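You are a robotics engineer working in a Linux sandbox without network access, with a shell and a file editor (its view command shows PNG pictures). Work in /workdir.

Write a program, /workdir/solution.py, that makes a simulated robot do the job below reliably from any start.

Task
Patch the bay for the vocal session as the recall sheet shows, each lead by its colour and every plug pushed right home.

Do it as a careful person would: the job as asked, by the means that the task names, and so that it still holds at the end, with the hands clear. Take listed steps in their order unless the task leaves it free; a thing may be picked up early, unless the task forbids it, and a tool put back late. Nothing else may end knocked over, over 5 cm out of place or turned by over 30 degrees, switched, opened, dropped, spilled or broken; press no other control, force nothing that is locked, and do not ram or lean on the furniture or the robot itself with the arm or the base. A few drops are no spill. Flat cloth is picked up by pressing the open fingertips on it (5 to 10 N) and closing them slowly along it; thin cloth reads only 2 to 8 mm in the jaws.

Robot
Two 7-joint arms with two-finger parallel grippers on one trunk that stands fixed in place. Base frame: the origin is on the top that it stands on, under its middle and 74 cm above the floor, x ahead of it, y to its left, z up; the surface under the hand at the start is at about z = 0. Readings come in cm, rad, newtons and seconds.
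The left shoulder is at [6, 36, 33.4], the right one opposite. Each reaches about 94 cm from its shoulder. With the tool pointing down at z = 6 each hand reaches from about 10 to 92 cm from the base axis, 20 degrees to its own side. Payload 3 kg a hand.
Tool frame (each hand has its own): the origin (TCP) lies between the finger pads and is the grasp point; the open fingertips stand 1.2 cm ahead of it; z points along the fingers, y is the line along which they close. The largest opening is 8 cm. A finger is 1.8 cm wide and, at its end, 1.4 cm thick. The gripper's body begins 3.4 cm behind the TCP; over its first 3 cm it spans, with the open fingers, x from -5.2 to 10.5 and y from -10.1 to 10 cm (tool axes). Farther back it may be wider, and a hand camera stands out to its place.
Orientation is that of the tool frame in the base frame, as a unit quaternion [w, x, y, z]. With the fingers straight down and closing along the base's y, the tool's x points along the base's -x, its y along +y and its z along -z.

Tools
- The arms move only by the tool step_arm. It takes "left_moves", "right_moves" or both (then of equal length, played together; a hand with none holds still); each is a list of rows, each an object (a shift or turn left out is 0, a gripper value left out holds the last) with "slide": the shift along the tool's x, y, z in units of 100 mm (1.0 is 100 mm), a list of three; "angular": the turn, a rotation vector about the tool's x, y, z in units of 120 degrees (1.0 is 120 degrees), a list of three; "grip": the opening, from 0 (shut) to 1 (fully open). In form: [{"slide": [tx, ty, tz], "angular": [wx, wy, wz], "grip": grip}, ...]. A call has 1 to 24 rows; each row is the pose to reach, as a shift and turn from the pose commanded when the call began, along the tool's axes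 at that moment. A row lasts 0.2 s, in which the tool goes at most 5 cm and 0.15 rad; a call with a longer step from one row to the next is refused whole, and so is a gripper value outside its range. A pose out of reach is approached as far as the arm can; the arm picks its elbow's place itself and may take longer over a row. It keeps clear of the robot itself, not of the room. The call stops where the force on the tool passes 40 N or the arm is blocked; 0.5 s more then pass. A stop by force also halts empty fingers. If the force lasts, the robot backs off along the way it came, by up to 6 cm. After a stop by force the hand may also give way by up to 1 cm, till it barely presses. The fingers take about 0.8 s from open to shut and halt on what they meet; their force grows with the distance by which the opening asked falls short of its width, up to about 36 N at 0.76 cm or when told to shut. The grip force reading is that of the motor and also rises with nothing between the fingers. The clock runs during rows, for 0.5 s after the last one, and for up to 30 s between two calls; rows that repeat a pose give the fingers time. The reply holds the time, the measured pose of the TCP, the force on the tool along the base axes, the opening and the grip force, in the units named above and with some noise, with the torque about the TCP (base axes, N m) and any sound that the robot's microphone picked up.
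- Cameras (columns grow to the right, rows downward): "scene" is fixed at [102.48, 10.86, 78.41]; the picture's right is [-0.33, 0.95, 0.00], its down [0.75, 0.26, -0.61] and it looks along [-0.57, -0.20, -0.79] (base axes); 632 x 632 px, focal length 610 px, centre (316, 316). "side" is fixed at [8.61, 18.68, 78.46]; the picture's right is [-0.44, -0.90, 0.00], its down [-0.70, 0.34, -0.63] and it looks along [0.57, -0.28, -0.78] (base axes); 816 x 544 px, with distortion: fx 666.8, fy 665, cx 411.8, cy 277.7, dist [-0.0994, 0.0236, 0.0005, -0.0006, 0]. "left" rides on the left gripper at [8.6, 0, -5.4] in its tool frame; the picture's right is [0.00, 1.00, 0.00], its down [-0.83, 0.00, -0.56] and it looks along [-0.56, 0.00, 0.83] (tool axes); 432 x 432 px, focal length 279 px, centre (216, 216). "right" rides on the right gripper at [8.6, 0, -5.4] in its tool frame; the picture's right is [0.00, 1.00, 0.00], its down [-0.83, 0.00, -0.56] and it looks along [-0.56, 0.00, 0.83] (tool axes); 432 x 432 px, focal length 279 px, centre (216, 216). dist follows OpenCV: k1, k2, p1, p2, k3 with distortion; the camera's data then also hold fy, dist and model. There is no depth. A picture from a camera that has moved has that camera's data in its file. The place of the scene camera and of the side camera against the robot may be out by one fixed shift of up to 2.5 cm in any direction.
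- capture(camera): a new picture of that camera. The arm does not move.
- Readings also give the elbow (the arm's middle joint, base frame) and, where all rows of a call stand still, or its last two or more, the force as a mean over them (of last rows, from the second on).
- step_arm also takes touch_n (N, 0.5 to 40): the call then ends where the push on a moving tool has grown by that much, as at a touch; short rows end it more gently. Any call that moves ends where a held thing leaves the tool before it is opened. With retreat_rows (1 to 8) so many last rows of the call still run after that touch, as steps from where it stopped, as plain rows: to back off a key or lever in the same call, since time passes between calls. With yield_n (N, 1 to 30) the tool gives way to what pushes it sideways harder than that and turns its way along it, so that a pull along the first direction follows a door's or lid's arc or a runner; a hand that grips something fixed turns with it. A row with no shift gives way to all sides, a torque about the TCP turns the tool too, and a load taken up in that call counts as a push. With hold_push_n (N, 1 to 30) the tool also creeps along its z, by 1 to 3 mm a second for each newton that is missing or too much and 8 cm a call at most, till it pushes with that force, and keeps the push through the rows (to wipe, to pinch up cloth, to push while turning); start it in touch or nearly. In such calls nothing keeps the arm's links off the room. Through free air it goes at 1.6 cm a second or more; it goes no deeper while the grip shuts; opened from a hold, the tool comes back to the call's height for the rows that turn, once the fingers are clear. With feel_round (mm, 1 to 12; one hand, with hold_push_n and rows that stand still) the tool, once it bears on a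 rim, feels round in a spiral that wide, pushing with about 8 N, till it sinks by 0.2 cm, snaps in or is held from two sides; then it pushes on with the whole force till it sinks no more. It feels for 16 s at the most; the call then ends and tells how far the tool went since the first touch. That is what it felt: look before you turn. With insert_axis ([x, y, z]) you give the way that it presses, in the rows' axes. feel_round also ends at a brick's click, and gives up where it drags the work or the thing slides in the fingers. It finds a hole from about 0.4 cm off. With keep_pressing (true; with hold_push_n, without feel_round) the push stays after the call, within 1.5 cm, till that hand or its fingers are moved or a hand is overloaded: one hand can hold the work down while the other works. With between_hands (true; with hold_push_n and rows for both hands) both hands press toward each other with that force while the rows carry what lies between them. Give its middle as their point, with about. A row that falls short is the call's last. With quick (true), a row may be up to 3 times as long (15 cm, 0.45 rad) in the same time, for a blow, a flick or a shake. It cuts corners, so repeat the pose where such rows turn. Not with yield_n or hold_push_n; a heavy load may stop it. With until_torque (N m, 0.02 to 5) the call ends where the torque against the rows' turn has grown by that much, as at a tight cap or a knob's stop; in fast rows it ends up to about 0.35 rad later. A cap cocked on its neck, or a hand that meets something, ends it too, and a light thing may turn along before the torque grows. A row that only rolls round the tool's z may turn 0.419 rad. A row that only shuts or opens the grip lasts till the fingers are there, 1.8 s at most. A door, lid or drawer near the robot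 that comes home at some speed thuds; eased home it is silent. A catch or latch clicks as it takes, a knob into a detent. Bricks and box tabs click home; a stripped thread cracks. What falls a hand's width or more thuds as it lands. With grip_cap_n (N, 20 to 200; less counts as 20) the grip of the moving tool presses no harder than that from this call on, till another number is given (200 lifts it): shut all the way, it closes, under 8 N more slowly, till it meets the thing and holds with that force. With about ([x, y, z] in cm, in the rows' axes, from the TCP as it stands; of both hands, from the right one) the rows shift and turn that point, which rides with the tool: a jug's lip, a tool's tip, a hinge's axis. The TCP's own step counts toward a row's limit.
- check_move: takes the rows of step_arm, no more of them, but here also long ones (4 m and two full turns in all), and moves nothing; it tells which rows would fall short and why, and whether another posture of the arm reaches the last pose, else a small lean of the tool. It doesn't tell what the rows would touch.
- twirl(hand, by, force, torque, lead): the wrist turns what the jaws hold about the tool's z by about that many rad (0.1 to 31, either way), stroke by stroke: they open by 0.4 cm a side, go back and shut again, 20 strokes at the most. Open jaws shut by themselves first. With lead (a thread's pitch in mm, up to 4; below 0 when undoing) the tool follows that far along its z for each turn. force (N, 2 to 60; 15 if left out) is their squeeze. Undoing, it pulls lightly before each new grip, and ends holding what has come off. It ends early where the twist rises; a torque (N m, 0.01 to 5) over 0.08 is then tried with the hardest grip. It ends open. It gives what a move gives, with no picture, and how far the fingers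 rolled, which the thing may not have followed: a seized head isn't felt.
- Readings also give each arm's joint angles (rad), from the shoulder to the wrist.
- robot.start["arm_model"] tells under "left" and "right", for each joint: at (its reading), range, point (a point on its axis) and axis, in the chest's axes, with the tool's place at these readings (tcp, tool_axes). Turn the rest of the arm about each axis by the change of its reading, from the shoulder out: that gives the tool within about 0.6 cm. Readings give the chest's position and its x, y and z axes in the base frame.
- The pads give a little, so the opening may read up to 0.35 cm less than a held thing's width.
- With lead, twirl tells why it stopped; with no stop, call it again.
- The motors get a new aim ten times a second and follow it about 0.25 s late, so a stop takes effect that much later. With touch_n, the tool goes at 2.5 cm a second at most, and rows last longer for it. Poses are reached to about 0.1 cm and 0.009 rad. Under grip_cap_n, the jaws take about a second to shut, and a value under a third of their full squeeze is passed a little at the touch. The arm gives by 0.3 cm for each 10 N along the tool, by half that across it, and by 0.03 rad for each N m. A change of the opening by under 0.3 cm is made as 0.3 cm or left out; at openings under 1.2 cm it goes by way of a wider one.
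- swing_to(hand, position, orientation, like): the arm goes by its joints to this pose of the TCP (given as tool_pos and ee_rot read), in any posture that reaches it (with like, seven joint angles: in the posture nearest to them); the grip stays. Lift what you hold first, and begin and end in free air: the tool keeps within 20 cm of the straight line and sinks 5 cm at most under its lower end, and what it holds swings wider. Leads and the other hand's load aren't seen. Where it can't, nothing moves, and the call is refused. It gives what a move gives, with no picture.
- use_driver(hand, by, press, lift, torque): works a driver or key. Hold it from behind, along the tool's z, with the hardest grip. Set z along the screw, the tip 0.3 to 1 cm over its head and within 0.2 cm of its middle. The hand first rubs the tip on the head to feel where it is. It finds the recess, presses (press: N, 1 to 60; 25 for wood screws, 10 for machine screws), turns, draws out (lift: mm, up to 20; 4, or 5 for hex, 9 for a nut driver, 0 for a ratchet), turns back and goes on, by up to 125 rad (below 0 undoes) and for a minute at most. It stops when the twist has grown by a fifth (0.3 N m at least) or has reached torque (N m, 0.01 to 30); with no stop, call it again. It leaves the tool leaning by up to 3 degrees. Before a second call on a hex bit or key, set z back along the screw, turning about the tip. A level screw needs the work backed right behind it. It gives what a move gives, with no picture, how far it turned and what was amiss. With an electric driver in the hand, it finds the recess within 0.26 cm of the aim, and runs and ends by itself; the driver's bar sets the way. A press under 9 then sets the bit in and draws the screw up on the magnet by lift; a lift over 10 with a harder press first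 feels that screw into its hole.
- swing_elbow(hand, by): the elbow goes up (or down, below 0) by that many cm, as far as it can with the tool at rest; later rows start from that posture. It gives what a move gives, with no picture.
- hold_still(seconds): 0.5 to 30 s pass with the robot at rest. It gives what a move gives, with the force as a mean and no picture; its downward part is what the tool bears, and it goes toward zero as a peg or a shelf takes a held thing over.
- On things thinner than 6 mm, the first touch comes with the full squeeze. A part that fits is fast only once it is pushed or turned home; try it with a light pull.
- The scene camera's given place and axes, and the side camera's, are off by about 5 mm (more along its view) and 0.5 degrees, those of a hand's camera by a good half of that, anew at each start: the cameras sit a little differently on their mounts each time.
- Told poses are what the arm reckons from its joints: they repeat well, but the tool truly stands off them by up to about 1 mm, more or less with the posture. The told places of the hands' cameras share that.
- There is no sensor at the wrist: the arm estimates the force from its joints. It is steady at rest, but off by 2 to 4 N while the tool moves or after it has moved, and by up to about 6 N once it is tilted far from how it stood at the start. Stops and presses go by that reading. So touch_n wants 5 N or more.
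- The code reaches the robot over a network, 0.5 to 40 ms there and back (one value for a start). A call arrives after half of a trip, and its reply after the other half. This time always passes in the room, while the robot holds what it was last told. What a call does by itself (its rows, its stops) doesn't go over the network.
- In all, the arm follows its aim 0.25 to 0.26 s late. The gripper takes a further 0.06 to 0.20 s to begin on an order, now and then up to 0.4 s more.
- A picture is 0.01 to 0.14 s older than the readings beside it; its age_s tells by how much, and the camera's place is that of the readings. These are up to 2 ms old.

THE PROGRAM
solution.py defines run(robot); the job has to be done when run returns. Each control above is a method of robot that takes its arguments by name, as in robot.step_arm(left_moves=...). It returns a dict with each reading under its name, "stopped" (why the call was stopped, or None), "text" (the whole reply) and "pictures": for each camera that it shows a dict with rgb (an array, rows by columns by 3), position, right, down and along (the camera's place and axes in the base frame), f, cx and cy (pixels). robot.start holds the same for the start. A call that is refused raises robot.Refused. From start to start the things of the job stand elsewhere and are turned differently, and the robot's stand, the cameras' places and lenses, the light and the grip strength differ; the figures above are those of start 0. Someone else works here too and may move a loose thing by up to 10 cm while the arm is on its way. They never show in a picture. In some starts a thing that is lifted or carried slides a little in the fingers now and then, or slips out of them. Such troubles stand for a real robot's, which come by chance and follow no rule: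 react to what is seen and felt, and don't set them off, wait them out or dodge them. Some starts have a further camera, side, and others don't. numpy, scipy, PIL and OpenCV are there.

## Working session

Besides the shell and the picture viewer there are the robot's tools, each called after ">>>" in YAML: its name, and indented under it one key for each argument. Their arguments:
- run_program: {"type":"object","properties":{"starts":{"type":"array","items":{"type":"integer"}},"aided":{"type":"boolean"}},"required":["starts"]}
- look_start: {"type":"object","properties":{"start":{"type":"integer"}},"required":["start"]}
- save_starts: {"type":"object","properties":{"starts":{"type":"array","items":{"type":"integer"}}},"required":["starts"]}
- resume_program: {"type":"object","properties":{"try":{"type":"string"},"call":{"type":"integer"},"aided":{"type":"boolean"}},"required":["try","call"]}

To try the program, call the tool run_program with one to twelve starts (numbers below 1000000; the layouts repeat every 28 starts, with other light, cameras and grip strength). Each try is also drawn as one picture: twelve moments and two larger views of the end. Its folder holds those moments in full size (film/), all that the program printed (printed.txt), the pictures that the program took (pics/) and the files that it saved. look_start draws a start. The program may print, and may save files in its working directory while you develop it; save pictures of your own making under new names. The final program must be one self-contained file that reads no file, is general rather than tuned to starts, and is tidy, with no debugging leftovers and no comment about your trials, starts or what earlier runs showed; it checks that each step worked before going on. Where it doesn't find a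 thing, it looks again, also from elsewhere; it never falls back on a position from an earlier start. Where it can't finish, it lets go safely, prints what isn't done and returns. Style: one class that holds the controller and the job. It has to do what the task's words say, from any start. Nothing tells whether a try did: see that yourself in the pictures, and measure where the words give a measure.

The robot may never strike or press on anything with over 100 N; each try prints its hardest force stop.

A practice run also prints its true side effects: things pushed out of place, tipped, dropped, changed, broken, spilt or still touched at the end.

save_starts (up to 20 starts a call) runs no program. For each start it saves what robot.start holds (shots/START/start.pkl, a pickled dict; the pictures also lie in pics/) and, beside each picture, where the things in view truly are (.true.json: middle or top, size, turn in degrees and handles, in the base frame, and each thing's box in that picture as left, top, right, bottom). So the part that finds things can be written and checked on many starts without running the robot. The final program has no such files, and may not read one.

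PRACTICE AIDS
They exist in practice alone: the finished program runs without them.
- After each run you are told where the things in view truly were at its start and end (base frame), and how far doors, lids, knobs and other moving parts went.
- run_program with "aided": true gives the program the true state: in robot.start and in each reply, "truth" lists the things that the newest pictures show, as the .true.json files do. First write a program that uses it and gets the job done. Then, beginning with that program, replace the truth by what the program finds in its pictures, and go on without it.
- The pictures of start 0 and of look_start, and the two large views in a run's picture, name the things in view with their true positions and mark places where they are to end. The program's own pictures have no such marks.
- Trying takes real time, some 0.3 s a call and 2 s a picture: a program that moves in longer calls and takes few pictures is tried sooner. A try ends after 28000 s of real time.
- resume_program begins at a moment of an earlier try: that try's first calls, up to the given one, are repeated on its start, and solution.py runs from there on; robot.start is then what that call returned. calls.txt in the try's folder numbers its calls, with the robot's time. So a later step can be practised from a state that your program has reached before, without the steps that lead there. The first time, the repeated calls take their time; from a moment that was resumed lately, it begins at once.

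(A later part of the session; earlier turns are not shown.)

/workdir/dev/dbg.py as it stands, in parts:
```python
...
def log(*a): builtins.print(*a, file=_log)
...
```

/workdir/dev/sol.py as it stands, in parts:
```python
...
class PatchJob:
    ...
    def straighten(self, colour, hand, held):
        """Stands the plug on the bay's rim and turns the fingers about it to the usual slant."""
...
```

>>> run_program:
  starts: [0,1,18,16,13,11]
  aided: true

```text
start 0: the program ran to its end; ended at 1357 s after 754 calls; force stops 0; side effects: none; picture: runs/030_start0/film.png
truly, at the start (base frame, cm): green jack lead middle [55.4, 0.6, 0.4]; green jack plug middle [57.2, -9.2, 0.7], turned 179.0 degrees; green jack plug middle [53.2, -9.2, 0.7], turned 179.0 degrees; red jack lead middle [37.6, 5.6, 0.4]; red jack plug middle [39.9, -4.1, 0.7], turned -178.0 degrees; red jack plug middle [36.0, -4.2, 0.7], turned -178.0 degrees; yellow jack lead middle [76.4, -1.5, 0.4]; yellow jack plug middle [76.5, -11.5, 0.7], turned 169.0 degrees; yellow jack plug middle [72.6, -10.7, 0.7], turned 169.0 degrees; purple jack lead middle [33.9, -4.1, 0.3]; purple jack plug middle [35.4, -14.2, 0.7], turned 163.0 degrees; purple jack plug middle [31.6, -13.0, 0.7], turned 163.0 degrees; orange jack lead middle [46.0, 1.2, 0.4]; orange jack plug middle [49.0, -8.3, 0.7], turned -174.0 degrees; orange jack plug middle [45.0, -8.8, 0.7], turned -174.0 degrees; white jack lead middle [62.8, 7.4, 0.4]
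truly, at the end (base frame, cm): green jack lead middle [56.6, -17.0, 10.5]; green jack plug middle [53.6, -18.9, 5.5], turned -138.0 degrees; green jack plug middle [62.9, -23.1, 5.4], turned -103.0 degrees; red jack lead middle [37.6, 5.6, 0.4]; red jack plug middle [39.9, -4.1, 0.7], turned -178.0 degrees; red jack plug middle [36.0, -4.2, 0.7], turned -177.0 degrees; yellow jack lead middle [76.4, -1.5, 0.4]; yellow jack plug middle [76.5, -11.5, 0.7], turned 169.0 degrees; yellow jack plug middle [72.6, -10.7, 0.7], turned 169.0 degrees; purple jack lead middle [54.4, -19.3, 9.6]; purple jack plug middle [53.5, -23.1, 5.4], turned -145.0 degrees; purple jack plug middle [59.7, -18.9, 5.4], turned -2.0 degrees; orange jack lead middle [45.8, -25.3, 10.4]; orange jack plug middle [44.2, -18.9, 5.4], turned -1.0 degrees; orange jack plug middle [50.5, -23.1, 5.4], turned 14.0 degrees; white jack lead middle [62.9, 7.4, 0.4]
Setback: injected
Setback: no plug is in the fingers
Setback: the plug could not be set in as it was held
Setback: injected
Setback: the plug is no longer where it was seen
Setback: no plug is in the fingers
Done: the bay is patched as the recall sheet shows.

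start 1: the program ran to its end; ended at 1303 s after 740 calls; force stops 0; side effects: none; picture: runs/030_start1/film.png
truly, at the start (base frame, cm): green jack lead middle [58.4, 1.1, 0.4]; green jack plug middle [60.5, -8.7, 0.7], turned -179.0 degrees; green jack plug middle [56.5, -8.7, 0.7], turned -179.0 degrees; red jack lead middle [34.9, -9.0, 0.4]; red jack plug middle [33.7, -19.0, 0.7], turned 162.0 degrees; red jack plug middle [29.9, -17.7, 0.7], turned 162.0 degrees; yellow jack lead middle [72.6, -14.0, 0.4]; yellow jack plug middle [78.8, -21.8, 0.7], turned -153.0 degrees; yellow jack plug middle [75.2, -23.6, 0.7], turned -153.0 degrees; purple jack lead middle [31.2, 10.9, 0.3]; purple jack plug middle [33.8, 1.3, 0.7], turned -176.0 degrees; purple jack plug middle [29.9, 1.0, 0.7], turned -176.0 degrees; orange jack lead middle [50.2, 1.2, 0.4]; orange jack plug middle [52.3, -8.6, 0.7], turned -180.0 degrees; orange jack plug middle [48.3, -8.6, 0.7], turned -180.0 degrees; white jack lead middle [67.2, 0.6, 0.4]
truly, at the end (base frame, cm): green jack lead middle [57.9, -24.8, 10.4]; green jack plug middle [62.8, -23.1, 5.4], turned -54.0 degrees; green jack plug middle [53.6, -18.9, 5.4], turned 0.0 degrees; red jack lead middle [35.3, -9.4, 0.4]; red jack plug middle [33.6, -19.3, 0.7], turned 158.0 degrees; red jack plug middle [29.9, -17.8, 0.7], turned 159.0 degrees; yellow jack lead middle [72.6, -14.0, 0.4]; yellow jack plug middle [78.8, -21.8, 0.7], turned -153.0 degrees; yellow jack plug middle [75.2, -23.6, 0.7], turned -153.0 degrees; purple jack lead middle [58.7, -25.4, 11.2]; purple jack plug middle [53.5, -23.1, 5.4], turned 55.0 degrees; purple jack plug middle [59.8, -18.9, 5.4], turned 5.0 degrees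; orange jack lead middle [47.6, -23.4, 8.8]; orange jack plug middle [44.3, -18.9, 5.4], turned 19.0 degrees; orange jack plug middle [50.5, -23.1, 5.4], turned -11.0 degrees; white jack lead middle [67.2, 0.6, 0.4]
Setback: the plug could not be set in as it was held
Setback: step_arm was refused: 1.00125 is not a number from 0 to 1
Setback: the plug could not be set in as it was held
Setback: no plug is in the fingers
Setback: the fingers met something on the way to the plug
Setback: the fingers met something on the way to the plug
Setback: the plug could not be set in as it was held
Setback: no plug is in the fingers
Setback: the plug could not be set in as it was held
Done: the bay is patched as the recall sheet shows.

start 18: the program ran to its end; ended at 2846 s after 1511 calls; force stops 2, the hardest at 46 N; side effects: none; picture: runs/030_start18/film.png
truly, at the start (base frame, cm): green jack lead middle [60.1, 2.7, 0.4]; green jack plug middle [57.9, -7.0, 0.7], turned 156.0 degrees; green jack plug middle [54.3, -5.4, 0.7], turned 156.0 degrees; red jack lead middle [37.8, -0.5, 0.4]; red jack plug middle [41.1, -9.9, 0.7], turned -173.0 degrees; red jack plug middle [37.1, -10.4, 0.7], turned -173.0 degrees; yellow jack lead middle [79.8, -8.3, 0.4]; yellow jack plug middle [81.8, -18.1, 0.7], turned -180.0 degrees; yellow jack plug middle [77.8, -18.1, 0.7], turned -180.0 degrees; purple jack lead middle [23.2, -4.2, 0.4]; purple jack plug middle [30.5, -11.0, 0.7], turned -144.0 degrees; purple jack plug middle [27.3, -13.3, 0.7], turned -144.0 degrees; orange jack lead middle [45.6, 1.2, 0.4]; orange jack plug middle [48.8, -8.3, 0.7], turned -173.0 degrees; orange jack plug middle [44.8, -8.8, 0.7], turned -173.0 degrees; white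 jack lead middle [66.4, 4.8, 0.4]
truly, at the end (base frame, cm): green jack lead middle [58.7, -23.8, 7.6]; green jack plug middle [62.9, -23.1, 5.4], turned 33.0 degrees; green jack plug middle [53.5, -18.9, 5.4], turned 29.0 degrees; red jack lead middle [37.8, -0.5, 0.4]; red jack plug middle [41.1, -9.9, 0.7], turned -173.0 degrees; red jack plug middle [37.1, -10.4, 0.7], turned -172.0 degrees; yellow jack lead middle [79.8, -8.3, 0.4]; yellow jack plug middle [81.8, -18.1, 0.7], turned -180.0 degrees; yellow jack plug middle [77.8, -18.1, 0.7], turned -180.0 degrees; purple jack lead middle [56.5, -17.6, 7.6]; purple jack plug middle [59.8, -18.9, 5.4], turned 48.0 degrees; purple jack plug middle [55.2, -18.5, 7.2], turned -150.0 degrees; orange jack lead middle [46.2, -23.8, 9.0]; orange jack plug middle [50.5, -23.1, 5.4], turned -93.0 degrees; orange jack plug middle [44.3, -18.9, 5.4], turned 50.0 degrees; white jack lead middle [66.4, 4.8, 0.4]
Setback: no plug is in the fingers
Setback: the plug could not be set in as it was held
Setback: the fingers met something on the way to the plug
Setback: the plug could not be set in as it was held
Setback: no hand can draw its plug out
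Setback: no plug is in the fingers
Setback: no plug is in the fingers
Setback: injected
Setback: no hand can draw its plug out
Setback: no plug is in the fingers
Setback: stopped in row 9 (left hand): the force on the tool passed its limit at 46 N (the readings are from after the stop); the commanded pose is now the measured one
Setback: the plug could not be set in as it was held
Setback: no plug is in the fingers
Setback: no hand can draw its plug out
Not done: these leads are not home: purple

start 16: the program ran to its end; ended at 855 s after 490 calls; force stops 0; side effects: none; picture: runs/030_start16/film.png
truly, at the start (base frame, cm): green jack lead middle [57.6, 2.7, 0.4]; green jack plug middle [58.3, -7.2, 0.7], turned 172.0 degrees; green jack plug middle [54.3, -6.7, 0.7], turned 172.0 degrees; red jack lead middle [33.4, -11.4, 0.4]; red jack plug middle [30.0, -20.7, 0.7], turned 148.0 degrees; red jack plug middle [26.5, -18.7, 0.7], turned 149.0 degrees; yellow jack lead middle [79.5, -9.2, 0.4]; yellow jack plug middle [81.2, -19.0, 0.7], turned 178.0 degrees; yellow jack plug middle [77.2, -18.9, 0.7], turned 178.0 degrees; purple jack lead middle [38.7, -2.7, 0.4]; purple jack plug middle [36.9, -12.5, 0.7], turned 158.0 degrees; purple jack plug middle [33.1, -11.0, 0.7], turned 158.0 degrees; orange jack lead middle [48.7, 3.7, 0.4]; orange jack plug middle [49.2, -6.2, 0.7], turned 172.0 degrees; orange jack plug middle [45.3, -5.7, 0.7], turned 172.0 degrees; white jack lead middle [64.1, 5.8, 0.4]
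truly, at the end (base frame, cm): green jack lead middle [57.8, -23.2, 13.3]; green jack plug middle [62.9, -23.1, 5.4], turned -115.0 degrees; green jack plug middle [53.6, -18.9, 5.4], turned 3.0 degrees; red jack lead middle [33.5, -11.4, 0.4]; red jack plug middle [30.0, -20.7, 0.7], turned 148.0 degrees; red jack plug middle [26.6, -18.6, 0.7], turned 147.0 degrees; yellow jack lead middle [79.5, -9.2, 0.4]; yellow jack plug middle [81.2, -19.0, 0.7], turned 178.0 degrees; yellow jack plug middle [77.2, -18.9, 0.7], turned 178.0 degrees; purple jack lead middle [58.4, -24.7, 12.7]; purple jack plug middle [53.5, -23.1, 5.4], turned 39.0 degrees; purple jack plug middle [59.8, -18.9, 5.4], turned 2.0 degrees; orange jack lead middle [45.9, -25.3, 10.8]; orange jack plug middle [44.2, -18.9, 5.4], turned -4.0 degrees; orange jack plug middle [50.4, -23.1, 5.4], turned 22.0 degrees; white jack lead middle [64.1, 5.8, 0.4]
Setback: the plug could not be set in as it was held
Setback: step_arm was refused: 1.00125 is not a number from 0 to 1
Setback: injected
Setback: no plug is in the fingers
Setback: no plug is in the fingers
Done: the bay is patched as the recall sheet shows.

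start 13: the program ran to its end; ended at 1173 s after 646 calls; force stops 0; side effects: none; picture: runs/030_start13/film.png
truly, at the start (base frame, cm): green jack lead middle [63.4, 2.3, 0.6]; green jack plug middle [59.5, -6.5, 0.7], turned 146.0 degrees; green jack plug middle [58.0, -5.8, 0.7], turned 156.0 degrees; red jack lead middle [36.1, 3.8, 0.4]; red jack plug middle [39.8, -5.3, 0.7], turned -169.0 degrees; red jack plug middle [36.9, -6.0, 0.7], turned -164.0 degrees; yellow jack lead middle [83.0, 1.7, 0.4]; yellow jack plug middle [78.9, -7.4, 0.7], turned 144.0 degrees; yellow jack plug middle [75.6, -5.0, 0.7], turned 144.0 degrees; purple jack lead middle [32.5, -6.3, 0.4]; purple jack plug middle [34.2, -16.2, 0.7], turned 179.0 degrees; purple jack plug middle [30.2, -16.0, 0.7], turned 178.0 degrees; orange jack lead middle [44.7, 0.1, 0.4]; orange jack plug middle [48.2, -9.3, 0.7], turned -171.0 degrees; orange jack plug middle [44.3, -9.9, 0.7], turned -171.0 degrees; white jack lead middle [67.6, 0.4, 0.5]
truly, at the end (base frame, cm): green jack lead middle [57.7, -21.3, 14.8]; green jack plug middle [53.5, -18.9, 5.4], turned -75.0 degrees; green jack plug middle [62.9, -23.1, 5.4], turned -95.0 degrees; red jack lead middle [36.1, 3.8, 0.4]; red jack plug middle [39.8, -5.3, 0.7], turned -169.0 degrees; red jack plug middle [36.9, -6.0, 0.7], turned -164.0 degrees; yellow jack lead middle [83.0, 1.7, 0.4]; yellow jack plug middle [78.9, -7.4, 0.7], turned 144.0 degrees; yellow jack plug middle [75.6, -5.0, 0.7], turned 144.0 degrees; purple jack lead middle [59.3, -24.8, 10.2]; purple jack plug middle [53.6, -23.1, 5.4], turned 65.0 degrees; purple jack plug middle [59.7, -18.9, 5.4], turned 2.0 degrees; orange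 jack lead middle [45.7, -24.7, 10.7]; orange jack plug middle [50.4, -23.1, 5.4], turned 58.0 degrees; orange jack plug middle [44.3, -18.9, 5.4], turned -25.0 degrees; white jack lead middle [54.3, -5.3, 0.4]
Setback: no plug is in the fingers
Setback: the plug could not be set in as it was held
Setback: injected
Setback: the fingers met something on the way to the plug
Setback: no free way for the arm
Done: the bay is patched as the recall sheet shows.

start 11: the program ran to its end; ended at 2283 s after 1164 calls; force stops 2, the hardest at 40 N; side effects: none; picture: runs/030_start11/film.png
truly, at the start (base frame, cm): green jack lead middle [52.7, 5.5, 0.4]; green jack plug middle [57.6, -3.1, 0.7], turned -162.0 degrees; green jack plug middle [53.8, -4.4, 0.7], turned -162.0 degrees; red jack lead middle [37.6, 3.1, 0.4]; red jack plug middle [39.9, -6.6, 0.7], turned -178.0 degrees; red jack plug middle [35.9, -6.7, 0.7], turned -178.0 degrees; yellow jack lead middle [70.1, -10.8, 0.4]; yellow jack plug middle [76.1, -18.8, 0.7], turned -155.0 degrees; yellow jack plug middle [72.5, -20.6, 0.7], turned -154.0 degrees; purple jack lead middle [29.2, -12.7, 0.4]; purple jack plug middle [33.9, -21.5, 0.7], turned -163.0 degrees; purple jack plug middle [30.1, -22.6, 0.7], turned -163.0 degrees; orange jack lead middle [44.8, 3.7, 0.4]; orange jack plug middle [48.7, -5.5, 0.7], turned -169.0 degrees; orange jack plug middle [44.8, -6.3, 0.7], turned -168.0 degrees; white jack lead middle [62.2, 5.1, 0.3]
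truly, at the end (base frame, cm): green jack lead middle [57.9, -24.2, 11.8]; green jack plug middle [62.9, -23.1, 5.4], turned -3.0 degrees; green jack plug middle [53.6, -18.9, 5.4], turned 4.0 degrees; red jack lead middle [34.6, 4.3, 0.4]; red jack plug middle [37.0, -5.2, 0.7], turned -177.0 degrees; red jack plug middle [34.3, -5.6, 0.7], turned -171.0 degrees; yellow jack lead middle [70.1, -11.0, 0.4]; yellow jack plug middle [76.2, -19.0, 0.7], turned -153.0 degrees; yellow jack plug middle [72.3, -20.6, 0.7], turned -153.0 degrees; purple jack lead middle [57.5, -24.2, 12.6]; purple jack plug middle [59.7, -18.9, 5.4], turned 161.0 degrees; purple jack plug middle [53.6, -23.1, 5.4], turned -135.0 degrees; orange jack lead middle [38.6, -18.9, 8.1]; orange jack plug middle [43.1, -14.8, 0.9], turned 89.0 degrees; orange jack plug middle [44.2, -18.9, 5.4], turned 62.0 degrees; white jack lead middle [62.2, 5.1, 0.3]
Setback: the plug could not be set in as it was held
Setback: no plug is in the fingers
Setback: the plug could not be set in as it was held
Setback: no plug is in the fingers
Setback: the fingers met something on the way to the plug
Setback: no plug is in the fingers
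Setback: no plug is in the fingers
Setback: the fingers met something on the way to the plug
Setback: the plug could not be set in as it was held
Setback: no plug is in the fingers
Setback: no hand can draw its plug out
Not done: these leads are not home: orange
```

```bash
cd /workdir/dev; grep -h -A 14 "^> straighten" ../runs/030_start0/log.txt | cut -c1-150 | head -70
```

```text
> straighten purple #61 v17
   #62 sw r (36.62,-6.60,15.40) F2 w1.26   | t84 [0.4, 0.4, 0.5, 2.1, -0.5, 1.5, -1.8]
   #63 sw r (41.07,-6.09,18.36) F2 w1.26   | t86 [0.1, 0.9, 1.0, 1.8, -0.9, 2.2, -3.2]
   #64 st r (41.05,-16.11,10.72) F2 w1.26   | t89 [-0.1, 0.8, 1.0, 2.1, -1.0, 2.0, -3.2]
 * #65 st r (41.06,-16.10,10.24) F10 w1.26   | t91 [-0.1, 0.9, 0.9, 2.1, -1.1, 2.0, -3.2]
 * #66 st r (41.04,-15.69,10.38) F11 w1.25   | t93 [-0.3, 0.8, 1.1, 2.2, -1.1, 1.7, -3.2]
   #67 st r (41.04,-12.73,18.13) F1 w1.24   | t95 [-0.3, 0.6, 1.2, 2.2, -0.9, 1.8, -3.3]
   view v17 right
< held v17 p44(1.26,-0.02,2.19) -> p46(1.31,0.01,2.11) TRUE 41.9,-14.9,13.4/20 41.0,-13.4,16.1/0
< straighten [[1.31,0.01,2.11],[-0.72,0.0,-0.69]] 
   choose_seat (purple,right,[[1.31,0.01,2.11],[-0.72,0.0,-0.69]],(1,1),[-0.33,0.64,1.25,2.17,-0.92,1.76,-3.27]) -> S(h-10 c4)
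   #70 sw r (41.09,-12.73,19.02) F1 w1.24   | t98 [-0.4, 0.9, 1.4, 2.1, -1.0, 2.0, -3.3]
   #71 sw r (59.91,-6.23,18.63) F1 w1.24   | t100 [0.1, 1.0, 0.9, 1.3, -1.0, 2.0, -3.5]
   view v18 right
< held v18 p46(1.31,0.01,2.11) -> p47(1.34,0.01,2.07) TRUE 60.1,-9.3,13.5/20 59.8,-6.9,16.5/2
--
> straighten green #339 v57
   #340 sw r (53.27,-7.16,14.39) F2 w1.26   | t564 [0.3, 0.5, 0.4, 1.9, -0.4, 1.2, -1.9]
   #341 sw r (53.22,-7.30,16.17) F2 w1.26   | t566 [0.3, 0.7, 0.6, 1.7, -0.8, 1.7, -2.7]
   #342 sw r (53.27,-7.48,18.01) F2 w1.26   | t567 [0.2, 0.9, 0.8, 1.5, -1.1, 2.1, -3.5]
   #343 st r (53.23,-17.48,10.41) F2 w1.26   | t570 [0.0, 0.9, 0.7, 1.8, -1.2, 1.9, -3.4]
   #344 st r (53.29,-17.49,10.00) F9 w1.26   | t573 [0.0, 0.9, 0.7, 1.8, -1.2, 1.9, -3.4]
   #345 st r (53.20,-15.64,8.36) F1 w1.26   | t575 [-0.1, 0.8, 0.8, 1.9, -1.1, 1.6, -3.4]
   #346 st r (53.14,-12.67,16.34) F2 w1.26   | t577 [-0.1, 0.7, 0.9, 1.8, -1.0, 1.7, -3.5]
   view v57 right
< held v57 p44(1.23,-0.02,1.94) -> p67(1.74,-0.02,1.08) TRUE 48.8,-13.7,2.9/32 53.1,-11.8,14.6/41
< straighten [[1.74,-0.02,1.08],[-0.92,0.0,-0.39]] 
   choose_seat (green,right,[[1.74,-0.02,1.08],[-0.92,0.0,-0.39]],(1,3),[-0.09,0.72,0.91,1.85,-1.02,1.74,-3.49]) -> S(h0 c6 staged)
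   #349 sw r (53.15,-12.64,19.01) F1 w1.26   | t579 [-0.2, 0.8, 1.1, 1.8, -1.1, 1.8, -3.4]
   #350 sw r (53.65,-6.60,18.24) F2 w1.26   | t580 [0.2, 1.0, 0.8, 1.4, -1.1, 2.2, -3.5]
   view v58 right
--
> straighten green #354 v60
   #355 sw r (53.56,-8.39,18.14) F2 w1.26   | t584 [0.2, 0.9, 0.8, 1.5, -1.1, 2.1, -3.5]
   #356 st r (53.57,-18.45,10.49) F2 w1.26   | t586 [0.0, 0.9, 0.8, 1.8, -1.2, 1.9, -3.4]
 * #357 st r (53.61,-18.45,9.98) F11 w1.26   | t589 [0.0, 0.9, 0.8, 1.8, -1.2, 1.9, -3.4]
   #358 st r (53.56,-15.89,8.63) F1 w1.26   | t592 [-0.1, 0.8, 0.9, 1.9, -1.1, 1.7, -3.4]
   #359 st r (53.55,-12.91,16.63) F2 w1.26   | t594 [-0.1, 0.7, 0.9, 1.8, -1.0, 1.8, -3.5]
   view v60 right
< held v60 p44(1.51,0.02,1.90) -> p73(2.00,-0.01,0.75) TRUE 49.4,-13.7,2.9/33 53.5,-12.1,15.0/41
< straighten [[2.0,-0.01,0.75],[-0.96,0.03,-0.3]] 
   choose_seat (green,right,[[1.02,0.0,2.19],[-0.69,0.0,-0.72]],(1,3),[-0.11,0.72,0.93,1.84,-1.04,1.75,-3.49]) -> S(h0 c2)
   choose_seat (green,right,[[2.0,-0.01,0.75],[-0.96,0.03,-0.3]],(1,3),[-0.11,0.72,0.93,1.84,-1.04,1.75,-3.49]) -> S(h0 c16 STRAIGHTEN)
   view v61 right
< held v61 p73(2.00,-0.01,0.75) -> p73(2.00,-0.01,0.75) TRUE 49.4,-13.7,2.9/33 53.5,-12.1,15.0/41
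> straighten green #363 v62
   #364 sw r (53.53,-7.25,18.23) F2 w1.26   | t598 [0.2, 0.9, 0.8, 1.5, -1.1, 2.1, -3.5]
   #365 st r (53.47,-17.25,10.67) F2 w1.26   | t600 [0.0, 0.9, 0.7, 1.8, -1.2, 1.9, -3.4]
 * #366 st r (53.49,-17.26,9.99) F11 w1.26   | t603 [0.0, 0.9, 0.7, 1.8, -1.2, 1.9, -3.4]
   #367 st r (53.50,-16.12,8.42) F3 w1.26   | t605 [-0.1, 0.8, 0.8, 1.9, -1.1, 1.6, -3.4]
   #368 st r (53.53,-13.12,16.36) F2 w1.26   | t607 [-0.1, 0.7, 0.9, 1.8, -1.0, 1.7, -3.5]
   view v62 right
< held v62 p44(1.50,-0.01,1.56) -> p73(2.14,0.00,0.58) TRUE 49.4,-13.5,2.9/35 53.5,-12.3,14.6/41
< straighten [[2.14,0.0,0.58],[-0.96,0.03,-0.29]] 
   choose_seat (green,right,[[1.02,0.0,2.19],[-0.69,0.0,-0.72]],(1,3),[-0.1,0.72,0.91,1.85,-1.03,1.73,-3.49]) -> S(h0 c2)
   choose_seat (green,right,[[2.14,0.0,0.58],[-0.96,0.03,-0.29]],(1,3),[-0.1,0.72,0.91,1.85,-1.03,1.73,-3.49]) -> S(h0 c16 STRAIGHTEN)
< carry None
   #371 st r (53.48,-10.69,12.51) F2 w1.26   | t612 [0.0, 0.8, 0.8, 1.8, -1.0, 1.7, -2.6]
   #372 st r (53.55,-7.04,12.46) F1 w1.26   | t614 [0.1, 0.8, 0.8, 1.7, -1.0, 1.7, -2.6]
   #373 sw r (53.30,-7.90,12.08) F2 w1.26   | t616 [0.4, 0.6, 0.3, 1.8, -0.6, 1.3, -1.7]
```

```bash
cd /workdir/dev; for s in 0 1 16 13; do echo == $s; grep -h "^> FAULT\|^< reach\|^! \|^< find\|^> replug\|^> relay\|^< straighten\|snap\|^> reseat" ../runs/030_start$s/log.txt | grep -v "look_at" | sed 's/|.*//; s/^< straighten.*/STR/; s/^ \* .*heard=/ /' | cut -c1-150 | awk '{ if ($0=="STR") printf "STR "; else print }'; done | head -150
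```

```text
== 0
> FAULT purple flat70
< find ([[35.39,-14.57,0.69],[0.29,0.96,-0.0]],[[31.56,-13.36,0.69],[0.3,0.95,0.0]]) TRUE 35.4,-14.2,0.7/90 31.6,-13.0,0.7/90
< reach G(r s70 c1/0 at[31.6,-13.4,0.7] side[0.0,0.0,1.0]) (1, 1)
STR  snap 
> FAULT purple putback
< find ([[67.71,-20.06,3.8],[-0.71,0.03,0.71]]) TRUE 67.4,-20.0,4.1/45 59.7,-18.9,5.4/1
< reach G(r s44 c15/0 at[67.7,-20.1,3.8] side[0.7,-0.3,0.7]) (0, 3)
!  advance failed: injected
< find ([[51.45,-11.52,2.4],[0.47,0.87,-0.13]]) TRUE 51.6,-11.2,2.3/98 59.7,-18.9,5.4/1
< reach G(r s60 c11/0 at[51.4,-11.5,2.4] side[-0.1,0.2,1.0]) (0, 3)
 snap 
> FAULT orange None
< find ([[49.04,-8.74,0.69],[-0.1,0.99,0.0]],[[45.07,-9.19,0.69],[-0.1,0.99,0.0]]) TRUE 49.0,-8.3,0.7/90 45.0,-8.8,0.7/90
< reach G(r s44 c13/0 at[49.0,-8.7,0.7] side[0.0,0.0,1.0]) (1, 6)
 snap 
> FAULT orange drop2
< find ([[48.91,-13.39,2.53],[0.24,-0.53,0.82]]) TRUE 44.3,-18.9,5.4/1 49.0,-13.6,2.8/36
< reach G(l s44 c9/0 at[48.9,-13.4,2.5] side[0.2,0.9,0.5]) (0, 4)
!  held_plug failed: no plug is in the fingers
< find ([[50.58,-13.3,2.44],[0.29,-0.53,0.8]]) TRUE 44.3,-18.9,5.4/1 50.7,-13.5,2.7/38
< reach G(l s44 c22/0 at[50.6,-13.3,2.4] side[0.2,0.8,0.5]) (0, 4)
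 snap 
> FAULT green flat90
< find ([[53.18,-9.55,0.69],[0.02,1.0,0.0]],[[57.26,-9.65,0.69],[0.02,1.0,0.0]]) TRUE 57.3,-9.3,0.7/90 53.2,-9.2,0.7/90
< reach G(r s90 c2/0 at[53.2,-9.6,0.7] side[0.0,0.0,1.0]) (1, 3)
STR STR STR !  advance failed: the plug could not be set in as it was held
< find ([[53.17,-11.21,0.69],[-0.02,1.0,0.0]],[[64.69,-9.34,0.69],[-0.54,0.84,0.0]]) TRUE 64.4,-9.0,0.7/90 53.1,-10.8,0.7/87
< reach G(l s44 c7/0 at[53.2,-11.2,0.7] side[0.0,0.0,1.0]) (1, 3)
 snap 
> FAULT green putback
< find ([[49.44,-12.88,2.32],[-0.31,-0.61,0.73]]) TRUE 49.3,-13.2,2.6/43 53.5,-18.9,5.5/1
< reach G(r s44 c4/0 at[49.4,-12.9,2.3] side[-0.2,0.8,0.6]) (0, 0)
!  advance failed: injected
< find ([[50.51,-14.59,1.33],[-0.9,0.16,0.4]]) TRUE 50.2,-14.8,1.1/75 53.6,-18.9,5.5/1
> replug green #496 v82
< reach G(l s44 c2/0 at[53.6,-18.9,5.2] side[0.0,1.0,0.0]) (1, 3)
 snap 
< find ([[50.91,-14.34,0.69],[-1.0,0.09,-0.0]]) TRUE 50.4,-14.5,0.7/87 53.6,-18.9,5.4/1
> replug green #553 v92
< reach G(r s44 c4/0 at[53.6,-18.9,5.2] side[0.1,1.0,0.0]) (0, 0)
 snap 
< find ([[63.88,-14.46,0.99],[0.99,0.11,0.0]]) TRUE 64.3,-14.6,0.7/82 62.9,-23.1,5.4/0
< reach G(r s44 o5.6 c36/0 at[63.9,-14.5,1.0] side[0.0,-0.1,1.0]) (1, 3)
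!  confirm failed: the plug is no longer where it was seen
< find ([[63.29,-14.95,0.69],[0.98,0.2,0.0]]) TRUE 63.6,-14.8,0.7/83 62.9,-23.1,5.4/0
< reach G(r s60 o5.6 c38/0 at[63.3,-15.0,0.7] side[0.0,0.0,1.0]) (1, 3)
!  advance failed: no plug is in the fingers
< find ([[66.82,-14.81,0.69],[0.99,0.12,-0.0]]) TRUE 67.2,-14.8,0.7/90 62.9,-23.1,5.4/0
< reach G(r s60 c25/0 at[66.8,-14.8,0.7] side[0.0,0.0,1.0]) (1, 3)
 snap 
== 1
> FAULT purple flat70
< find ([[29.88,0.62,0.69],[-0.07,1.0,0.0]],[[33.86,0.91,0.69],[-0.07,1.0,-0.0]]) TRUE 33.8,1.3,0.7/90 29.9,1.0,0.7/90
< reach G(r s70 c0/0 at[29.9,0.6,0.7] side[0.0,0.0,1.0]) (1, 1)
STR STR STR STR !  advance failed: the plug could not be set in as it was held
!  recover failed: step_arm was refused: 1.00125 is not a number from 0 to 1
< find ([[38.68,-4.29,0.69],[-0.01,1.0,-0.0]],[[29.26,-3.0,0.69],[0.39,0.92,-0.0]]) TRUE 38.7,-3.9,0.8/92 29.4,-2.7,0.7/90
< reach G(l s44 c8/0 at[29.3,-3.0,0.7] side[0.0,0.0,1.0]) (1, 1)
 snap 
> FAULT purple flat70
< find ([[55.63,-13.52,2.55],[-0.24,-0.49,0.83]]) TRUE 55.6,-13.7,2.9/33 59.8,-18.9,5.4/0
< reach G(l s70 c1/0 at[55.6,-13.5,2.6] side[-0.0,0.9,0.5]) (0, 3)
STR STR !  advance failed: the plug could not be set in as it was held
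< find ([[51.75,-12.67,2.32],[-0.07,-0.68,0.73]]) TRUE 51.7,-12.9,2.6/43 59.8,-18.9,5.4/0
< reach G(l s44 c17/0 at[51.8,-12.7,2.3] side[-0.2,0.7,0.7]) (0, 3)
 snap 
> FAULT orange None
< find ([[52.45,-8.96,0.69],[-0.03,1.0,-0.0]],[[48.31,-9.0,0.69],[-0.02,1.0,0.0]]) TRUE 52.5,-8.6,0.7/90 48.3,-8.6,0.7/90
< reach G(l s44 c12/0 at[52.5,-9.0,0.7] side[0.0,0.0,1.0]) (1, 6)
 snap 
> FAULT orange drop
< find ([[47.47,-13.13,2.24],[0.43,-0.54,0.72]]) TRUE 44.3,-18.9,5.4/0 47.7,-13.4,2.6/43
< reach G(l s44 c9/0 at[47.5,-13.1,2.2] side[0.3,0.8,0.5]) (0, 4)
!  advance failed: no plug is in the fingers
< find ([[42.79,-23.53,5.71],[0.85,0.52,0.01]]) TRUE 44.2,-18.9,5.4/0 43.1,-23.3,5.7/90
< reach G(r s90 c29/3 at[42.8,-23.5,5.7] side[0.1,-0.1,1.0]) (0, 4)
!  advance failed: the fingers met something on the way to the plug
< find ([[41.64,-22.89,5.77],[0.86,0.5,-0.05]]) TRUE 44.3,-18.9,5.4/0 42.0,-22.7,5.7/90
< reach G(r s90 c37/3 at[41.6,-22.9,5.8] side[0.0,0.0,1.0]) (0, 4)
!  advance failed: the fingers met something on the way to the plug
< find ([[41.83,-23.52,5.88],[0.89,0.44,-0.06]]) TRUE 44.3,-18.9,5.4/0 42.2,-23.5,5.7/90
< reach G(r s90 c30/3 at[41.8,-23.5,5.9] side[0.1,0.0,1.0]) (0, 4)
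STR STR STR !  advance failed: the plug could not be set in as it was held
< find ([[43.35,-8.23,1.25],[0.52,-0.81,0.28]]) TRUE 44.2,-18.9,5.4/1 43.4,-8.5,1.3/72
> replug orange #426 v82
< reach G(l s44 c4/0 at[44.2,-18.9,5.2] side[0.4,0.9,0.0]) (1, 6)
 snap 
< find ([[43.53,-9.02,0.85],[0.32,-0.95,0.08]]) TRUE 44.2,-18.9,5.4/1 43.6,-9.4,0.8/82
< reach G(l s90 c42/0 at[43.5,-9.0,0.9] side[-0.0,0.1,1.0]) (0, 4)
STR STR !  advance failed: no plug is in the fingers
< find ([[47.53,-12.26,0.69],[0.59,0.81,0.0]]) TRUE 44.3,-18.9,5.4/1 47.8,-12.0,0.7/82
< reach G(l s44 c22/0 at[47.5,-12.3,0.7] side[0.0,0.0,1.0]) (0, 4)
 snap 
> FAULT green flat90
< find ([[60.49,-9.01,0.69],[-0.0,1.0,0.0]],[[56.68,-9.01,0.69],[-0.03,1.0,-0.0]]) TRUE 60.5,-8.7,0.7/90 56.7,-8.7,0.7/90
< reach G(r s90 c1/0 at[56.7,-9.0,0.7] side[0.0,0.0,1.0]) (1, 3)
STR STR STR STR !  advance failed: the plug could not be set in as it was held
< find ([[54.58,-5.91,0.69],[-0.05,1.0,0.0]],[[60.59,-4.64,0.69],[-0.23,0.97,0.0]]) TRUE 60.5,-4.3,0.7/90 54.6,-5.5,0.7/90
< reach G(l s44 c8/0 at[54.6,-5.9,0.7] side[0.0,0.0,1.0]) (1, 3)
 snap 
> FAULT green flat90
< find ([[49.1,-13.47,2.5],[-0.26,-0.5,0.83]]) TRUE 49.0,-13.7,2.9/34 53.6,-18.9,5.4/0
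> FAULT not possible
< reach G(r s44 c4/0 at[49.1,-13.5,2.5] side[-0.1,0.9,0.5]) (0, 0)
STR  snap 
== 16
> FAULT purple flat90
< find ([[32.95,-11.37,0.69],[0.38,0.93,0.0]],[[36.75,-12.95,0.69],[0.36,0.93,0.0]]) TRUE 36.9,-12.5,0.7/90 33.1,-11.0,0.7/88
< reach G(r s90 c3/1 at[33.0,-11.4,0.7] side[0.0,0.0,1.0]) (1, 1)
STR STR STR STR !  advance failed: the plug could not be set in as it was held
!  recover failed: step_arm was refused: 1.00125 is not a number from 0 to 1
< find ([[37.64,-3.79,0.69],[-0.07,1.0,0.0]],[[30.57,-3.26,0.69],[0.22,0.98,-0.0]]) TRUE 37.6,-3.3,0.7/90 30.6,-2.8,0.7/90
< reach G(l s44 c7/0 at[30.6,-3.3,0.7] side[0.0,0.0,1.0]) (1, 1)
 snap 
> FAULT purple flat90
< find ([[54.97,-13.09,2.43],[-0.23,-0.58,0.78]]) TRUE 54.9,-13.3,2.7/39 59.7,-18.9,5.4/0
> FAULT not possible
< reach G(l s44 c5/0 at[55.0,-13.1,2.4] side[-0.2,0.8,0.6]) (0, 3)
STR  snap 
> FAULT orange flat70
< find ([[49.15,-6.64,0.69],[0.15,0.99,0.0]],[[45.19,-6.07,0.69],[0.15,0.99,0.0]]) TRUE 49.2,-6.2,0.7/90 45.3,-5.7,0.7/90
< reach G(l s70 c0/0 at[49.2,-6.6,0.7] side[0.0,0.0,1.0]) (1, 6)
STR  snap 
> FAULT orange putback
< find ([[47.93,-13.2,2.42],[0.31,-0.54,0.78]]) TRUE 44.2,-18.9,5.4/1 48.1,-13.4,2.7/39
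< reach G(l s44 c8/0 at[47.9,-13.2,2.4] side[0.2,0.8,0.5]) (0, 4)
!  advance failed: injected
< find ([[47.55,-14.75,1.76],[0.85,-0.01,0.52]]) TRUE 44.2,-18.9,5.4/0 47.9,-14.8,1.9/59
< reach G(l s44 o5.6 c56/0 at[47.5,-14.8,1.8] side[-0.1,1.0,0.1]) (0, 4)
!  advance failed: no plug is in the fingers
< find ([[48.81,-14.46,1.99],[0.8,-0.13,0.59]]) TRUE 44.2,-18.9,5.4/0 49.2,-14.5,2.1/54
< reach G(l s44 o3.8 c38/0 at[48.8,-14.5,2.0] side[0.1,1.0,0.1]) (0, 4)
 snap 
> FAULT green None
< find ([[58.17,-7.63,0.69],[0.14,0.99,0.0]],[[54.32,-7.11,0.69],[0.12,0.99,0.0]]) TRUE 58.3,-7.2,0.7/90 54.4,-6.7,0.7/90
< reach G(l s44 c6/0 at[54.3,-7.1,0.7] side[0.0,0.0,1.0]) (1, 3)
 snap 
> FAULT green drop2
< find ([[49.29,-13.38,2.49],[-0.29,-0.52,0.81]]) TRUE 49.2,-13.6,2.8/37 53.5,-18.9,5.4/1
< reach G(r s44 c4/0 at[49.3,-13.4,2.5] side[-0.2,0.9,0.5]) (0, 0)
!  held_plug failed: no plug is in the fingers
< find ([[50.06,-13.95,2.42],[-0.55,-0.33,0.77]]) TRUE 49.8,-14.0,2.7/41 53.5,-18.9,5.4/1
< reach G(r s51 o2.9 c30/0 at[50.1,-13.9,2.4] side[-0.1,0.9,0.3]) (0, 0)
 snap 
== 13
> FAULT purple None
< find ([[30.15,-16.39,0.69],[0.04,1.0,-0.0]],[[34.17,-16.52,0.69],[0.02,1.0,0.0]]) TRUE 34.2,-16.2,0.7/90 30.2,-16.0,0.7/90
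< reach G(l s44 c6/0 at[30.2,-16.4,0.7] side[0.0,0.0,1.0]) (1, 1)
 snap 
```

```bash
cd /workdir/dev; cat > ev.sh <<'EOF'
# usage: sh ev.sh RUN starts...
r=$1; shift
for s in $@; do echo == $s; grep -h "^> FAULT\|^< reach\|^! \|^< find\|^> replug\|^> relay\|^> make_room\|^< straighten\|snap\|^> reseat" ../runs/${r}_start$s/log.txt | grep -v "look_at" | sed 's/|.*//; s/^< straighten.*/STR/; s/^ \* .*heard=/ /; s/ at\[[^]]*\]//; s/ [0-9.]*,-[0-9.]*,5\.[45]\/[0-9]\b//; s/\([0-9]\.[0-9]\)[0-9]/\1/g; s/ failed//; s/^[<>!] *//' | cut -c1-130 | awk '{ if ($1=="find" || $1=="FAULT") printf "\n%s", $0; else printf " | %s", $0 }'; echo; done
EOF
sh ev.sh 030 18 11 | cut -c1-260 | head -70
```

```text
== 18

FAULT purple None
find ([[30.8,-11.3,0.6],[-0.5,0.8,0.0]],[[27.5,-13.6,0.6],[-0.5,0.8,0.0]]) TRUE 30.5,-11.0,0.7/90 27.3,-13.3,0.7/90 | reach G(r s44 c10/0 side[0.0,0.0,1.0]) (1, 1) |  snap 
FAULT purple drop
find ([[55.4,-13.6,2.6],[-0.3,-0.4,0.8]]) TRUE 55.4,-13.8,2.9/34 | reach G(l s44 c6/0 side[-0.2,0.9,0.4]) (0, 3) | advance: no plug is in the fingers
find ([[56.6,-26.2,5.6],[-0.4,0.9,0.1]]) TRUE 56.5,-25.9,5.7/80 | reach G(r s90 c24/0 side[0.1,-0.1,1.0]) (0, 3) | STR | STR | STR | advance: the plug could not be set in as it was held
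find ([[54.1,-12.7,0.6],[0.4,0.9,-0.0]]) TRUE 54.3,-12.4,0.7/90 | reach G(r s44 c14/4 side[0.0,0.0,1.0]) (0, 3) | advance: the fingers met something on the way to the plug
find ([[55.2,-12.8,0.8],[0.4,0.8,0.1]]) TRUE 55.5,-12.4,0.9/79 | reach G(r s44 c20/0 side[-0.1,-0.2,1.0]) (0, 3) | STR | STR | advance: the plug could not be set in as it was held
find ([[57.7,-13.1,0.7],[-0.6,0.7,0.1]]) TRUE 57.4,-12.8,0.8/81 | replug purple #235 v50 | reach G(l s44 c2/0 side[0.1,1.0,0.0]) (1, 1) |  snap 
find ([[59.4,-14.4,1.1],[0.9,0.3,0.2]]) TRUE 59.8,-14.3,1.1/75 | replug purple #277 v57 | replug: no hand can draw its plug out
find ([[59.4,-14.4,1.0],[0.9,0.3,0.3]]) TRUE 59.8,-14.3,1.1/75 | replug purple #295 v62 | relay purple #295 v62 | reach G(l s44 c18/0 side[-0.3,1.0,0.0]) 
FAULT orange flat90
find ([[48.9,-8.6,0.6],[-0.1,0.9,-0.0]],[[44.9,-9.1,0.6],[-0.1,0.9,0.0]]) TRUE 48.8,-8.3,0.7/90 44.8,-8.8,0.7/90 | reach G(l s90 c1/0 side[0.0,0.0,1.0]) (1, 6) | STR | STR | advance: no plug is in the fingers
FAULT orange flat90 | reseat orange #438 v86 | reach G(l s28 c0/0 side[0.3,1.0,0.0])  | reseat: no plug is in the fingers
find ([[42.3,-17.3,5.7],[0.7,-0.7,-0.0]],[[45.0,-12.2,1.8],[0.6,-0.4,0.5]]) TRUE 42.5,-17.5,5.7/90 45.3,-12.4,2.0/56 | make_room orange #455 v88 | reach G(l s90 o1.3 c1/0 side[0.0,-0.0,1.0]) 
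find ([[45.0,-12.2,1.8],[0.6,-0.4,0.5]]) TRUE 42.5,-17.5,5.7/90 45.3,-12.4,2.0/56 | reach G(l s44 c7/0 side[-0.3,0.5,0.8]) (1, 6) |  snap 
find ([[43.0,-13.5,2.9],[-0.5,-0.4,0.7]]) TRUE 42.8,-13.7,3.2/47 | reach G(r s44 c11/0 side[-0.0,0.8,0.6]) (0, 4) |  snap 
FAULT green flat70
find ([[60.5,-8.1,0.6],[0.1,0.9,0.0]],[[53.5,-5.8,0.6],[0.4,0.9,0.0]]) TRUE 60.6,-7.8,0.7/90 53.7,-5.4,0.7/90 | reach G(r s70 c0/0 side[0.0,0.0,1.0]) (1, 3) | STR | STR |  snap 
FAULT green putback
find ([[49.1,-13.5,2.6],[-0.2,-0.4,0.8]]) TRUE 49.1,-13.8,2.9/33 | reach G(r s44 c3/0 side[-0.1,0.9,0.5]) (0, 0) | advance: injected
find ([[48.8,-14.5,1.5],[-0.9,0.0,0.3]]) TRUE 48.5,-14.8,1.3/71 | replug green #654 v119 | reach G(l s44 c2/0 side[-0.0,1.0,0.0]) (1, 3) |  snap 
find ([[51.7,-14.1,0.6],[-0.9,0.1,-0.0]]) TRUE 51.4,-14.1,0.7/90 | replug green #695 v125 | reach G(r s44 c4/0 side[0.6,0.8,0.0]) (0, 0) |  snap 
find ([[67.3,-18.7,0.6],[-0.4,0.9,-0.0]]) TRUE 67.2,-18.5,0.7/90 | replug green #766 v139 | relay green #766 v139 | reach G(l s44 c20/0 side[-0.0,1.0,0.0]) 
find ([[43.0,6.9,0.6],[-0.5,-0.8,0.0]]) TRUE 42.9,8.9,0.7/90 42.8,6.6,0.7/90 | reach G(l s44 c21/0 side[0.0,0.0,1.0]) (1, 1) |  snap 
find ([[59.5,-14.9,0.6],[1.0,0.0,0.0]]) TRUE 59.9,-14.8,0.7/90 | replug purple #851 v154 | reach G(l s44 c1/0 side[-0.0,1.0,0.0]) (1, 1) |  snap 
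find ([[61.3,-14.0,0.6],[0.9,-0.2,0.0]]) TRUE 61.6,-14.2,0.7/90 | replug purple #888 v160 | replug: no hand can draw its plug out
find ([[61.3,-14.0,0.6],[0.9,-0.3,-0.0]]) TRUE 61.6,-14.2,0.7/90 | replug purple #903 v164 | relay purple #903 v164 | reach G(l s44 c36/0 side[0.3,1.0,0.0]) 
find () TRUE 46.1,2.5,0.7/90 47.8,0.5,0.7/90
find () TRUE 46.1,2.5,0.7/90 47.8,0.5,0.7/90
find ([[47.5,0.2,0.6],[0.8,0.6,0.0]],[[46.2,2.8,0.6],[-0.3,-0.9,0.0]]) TRUE 46.1,2.5,0.7/90 47.8,0.5,0.7/90 | reach G(l s44 c7/1 side[0.0,0.0,1.0]) (1, 3) |  snap 
find ([[51.7,-7.1,0.6],[-0.9,-0.2,0.0]]) TRUE 51.3,-7.3,0.7/86 | reach G(r s44 o5.6 c39/0 side[0.0,0.0,1.0]) (0, 0) |  snap 
find ([[50.7,-12.9,1.1],[-1.0,-0.0,-0.0]],[[53.6,-11.5,0.6],[0.8,0.4,0.0]]) TRUE 50.4,-13.4,0.7/90 54.0,-11.4,0.7/90 | relay purple #1032 v187 | reach G(r s110 c40/2 side[-0.1,0.4,0.9]) 
find ([[53.1,-2.8,0.6],[-0.0,1.0,0.0]],[[55.7,-5.7,0.6],[0.5,-0.8,-0.0]]) TRUE 53.1,-2.3,0.7/90 55.8,-5.8,0.7/90 | reach G(l s44 c23/0 side[0.0,0.0,1.0]) (1, 1) |  snap 
find ([[58.1,-13.3,1.3],[-0.7,0.6,-0.2]]) TRUE 57.9,-13.1,1.3/105 | reach G(r s44 o3.8 c34/0 side[-0.3,0.1,1.0]) (0, 3) | advance: no plug is in the fingers
find ([[58.7,-14.7,1.4],[0.9,0.0,-0.2]]) TRUE 59.1,-14.8,1.1/101 | replug purple #1146 v208 | reach G(l s44 c3/0 side[-0.0,1.0,0.0]) (1, 1) |  snap 
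find ([[58.7,-11.1,1.1],[-0.6,-0.7,0.1]]) TRUE 58.4,-11.3,1.3/90 | reach G(l s90 c44/0 side[0.1,0.1,1.0]) (0, 3) | straighten: stopped in row 9 (left hand): the force on the tool passed its limit at 46 N (the readings are from after the 
find ([[55.4,-12.4,1.8],[-0.8,-0.5,-0.0]]) TRUE 55.1,-12.6,1.9/97 | reach G(r s90 c37/0 side[-0.3,0.4,0.9]) (0, 3) | STR | STR | advance: the plug could not be set in as it was held
find ([[56.8,-11.2,2.0],[-0.8,-0.5,-0.1]]) TRUE 56.6,-11.5,1.9/98 | reach G(r s90 c42/0 side[-0.4,0.3,0.9]) (0, 3) | STR | STR | advance: no plug is in the fingers
find ([[55.1,-18.2,7.4],[-0.0,-0.9,-0.2]]) TRUE 55.2,-18.5,7.2/104 | replug purple #1493 v260 | replug: no hand can draw its plug out
== 11

FAULT purple flat90
find ([[30.2,-23.0,0.6],[-0.2,0.9,0.0]],[[34.0,-21.8,0.6],[-0.2,0.9,0.0]]) TRUE 33.9,-21.5,0.7/90 30.1,-22.6,0.7/90 | reach G(l s90 c6/0 side[0.0,0.0,1.0]) (1, 1) | STR | STR | advance: the plug could not be set in as it was held
find ([[70.5,-11.7,1.2],[0.9,-0.3,-0.0]],[[77.2,-7.5,1.5],[-0.1,-0.9,-0.3]]) TRUE 70.9,-11.9,1.1/87 77.3,-7.7,1.4/107 | relay purple #132 v30 | reach G(r s90 c9/0 side[0.0,-0.0,1.0]) 
find ([[60.8,-11.1,0.6],[0.4,0.8,0.0]],[[73.5,-11.3,0.6],[0.0,1.0,0.0]]) TRUE 61.0,-10.8,0.7/86 73.2,-11.0,1.0/98 | reach G(l s51 c8/0 side[0.0,0.0,1.0]) (1, 1) |  snap 
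FAULT purple putback
find ([[55.5,-11.3,1.6],[-0.3,-0.7,0.4]]) TRUE 55.5,-11.6,1.8/62 | reach G(l s44 c10/1 side[-0.1,0.6,0.8]) (0, 3) | advance: no plug is in the fingers
find ([[55.5,-10.6,1.3],[-0.3,-0.8,0.4]]) TRUE 55.5,-10.9,1.5/67 | reach G(l s60 c20/0 side[0.0,0.4,0.9]) (0, 3) | STR |  snap 
FAULT orange flat70
find ([[48.7,-5.9,0.6],[-0.2,0.9,0.0]],[[44.8,-6.7,0.6],[-0.2,0.9,-0.0]]) TRUE 48.7,-5.5,0.7/90 44.8,-6.3,0.7/90 | reach G(r s70 c1/0 side[0.0,0.0,1.0]) (1, 6) | STR | STR | STR | advance: the plug could not be set in as it was held
find ([[46.9,-9.1,0.6],[-0.3,0.9,0.0]],[[43.5,-8.1,0.6],[0.4,0.8,0.0]]) TRUE 43.7,-7.8,0.8/82 46.8,-8.8,0.7/90 | make_room orange #371 v68 | reach G(r s90 o1.3 c3/0 side[-0.1,0.1,1.0]) 
find ([[46.9,-9.2,0.6],[-0.3,0.9,0.0]],[[43.5,-8.1,0.6],[0.5,0.8,0.0]]) TRUE 43.7,-7.8,0.8/82 46.8,-8.8,0.7/90 | relay orange #397 v74 | reach G(r s70 o5.6 c25/1 side[0.0,0.0,1.0])  | relay: no plug is in the fingers
find ([[46.2,-9.5,0.6],[-0.4,0.8,0.0]],[[42.6,-8.8,0.6],[0.3,0.9,0.0]]) TRUE 42.7,-8.6,0.8/82 46.0,-9.2,0.7/90 | make_room orange #429 v80 | reach G(r s90 o1.3 c4/0 side[-0.1,0.1,1.0]) 
find ([[46.3,-9.3,0.6],[-0.4,0.9,0.0]],[[42.6,-8.9,0.6],[0.3,0.9,0.0]]) TRUE 42.7,-8.7,0.7/84 46.1,-9.1,0.7/90 | relay orange #452 v85 | reach G(r s70 o3.8 c23/2 side[0.0,0.0,1.0]) 
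FAULT green None
find ([[53.8,-4.7,0.6],[-0.2,0.9,0.0]],[[57.8,-2.7,0.6],[-0.3,0.9,0.0]]) TRUE 57.7,-2.4,0.7/90 53.7,-4.3,0.7/90 | reach G(l s44 c6/0 side[0.0,0.0,1.0]) (1, 3) |  snap 
FAULT green flat70
find ([[49.7,-13.3,2.5],[-0.3,-0.5,0.7]]) TRUE 49.6,-13.6,2.8/37 | reach G(l s70 c2/0 side[0.1,0.8,0.6]) (0, 0) | STR |  snap 
find ([[43.9,-11.5,0.6],[-0.4,0.8,0.0]],[[40.3,-11.4,0.6],[0.3,0.9,0.0]]) TRUE 40.5,-10.9,0.8/82 43.8,-11.1,0.7/89 | make_room orange #563 v101 | reach G(r s90 o1.3 c11/9 side[0.0,0.0,1.0]) 
find ([[41.5,-10.9,0.6],[-0.4,0.9,0.0]],[[37.5,-10.3,0.6],[0.5,0.8,0.0]]) TRUE 37.7,-10.1,0.7/82 41.3,-10.6,0.7/90 | reach G(r s70 c66/8 side[0.0,0.0,1.0]) (1, 6) | advance: the fingers met something on the way to the plug
find ([[40.5,-11.5,0.6],[-0.2,0.9,-0.0]],[[36.8,-10.4,0.6],[0.5,0.8,0.0]]) TRUE 37.1,-10.1,0.7/84 40.4,-11.1,0.7/90 | make_room orange #619 v113 | reach G(r s90 o1.3 c4/0 side[-0.1,0.1,1.0]) 
find ([[40.5,-11.4,0.6],[-0.2,0.9,-0.0]],[[36.8,-10.3,0.6],[0.5,0.8,0.0]]) TRUE 37.0,-10.1,0.7/84 40.4,-11.1,0.7/90 | relay orange #646 v119 | reach G(r s70 o5.6 c40/6 side[-0.1,0.1,1.0]) 
find ([[41.1,-5.3,0.6],[0.8,0.6,0.0]],[[44.5,-7.5,0.6],[-0.0,1.0,0.0]]) TRUE 41.4,-5.2,0.7/84 44.5,-7.2,0.7/90 | reach G(r s70 c65/7 side[0.0,0.0,1.0]) (1, 6) | STR |  snap 
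FAULT orange drop
find ([[48.2,-19.6,6.5],[-0.8,0.3,0.4]]) TRUE 47.9,-19.6,6.6/65 | reach G(l s44 c13/4 side[0.4,-0.2,0.9]) (0, 4) | advance: no plug is in the fingers
find ([[49.3,-19.7,5.7],[-0.9,0.3,0.0]]) TRUE 49.1,-19.6,5.7/90 | reach G(r s90 c30/2 side[0.1,0.1,1.0]) (0, 4) | STR | advance: no plug is in the fingers
find ([[46.2,-20.3,5.7],[0.2,0.9,-0.0]]) TRUE 46.3,-19.9,5.7/90 | reach G(l s44 c26/16 side[0.0,0.0,1.0]) (0, 4) | advance: the fingers met something on the way to the plug
find ([[45.6,-21.5,5.9],[0.2,0.9,-0.0]]) TRUE 45.8,-21.2,5.7/90 | reach G(l s60 o5.6 c50/6 side[0.0,0.1,1.0]) (0, 4) | STR | advance: the plug could not be set in as it was held
```

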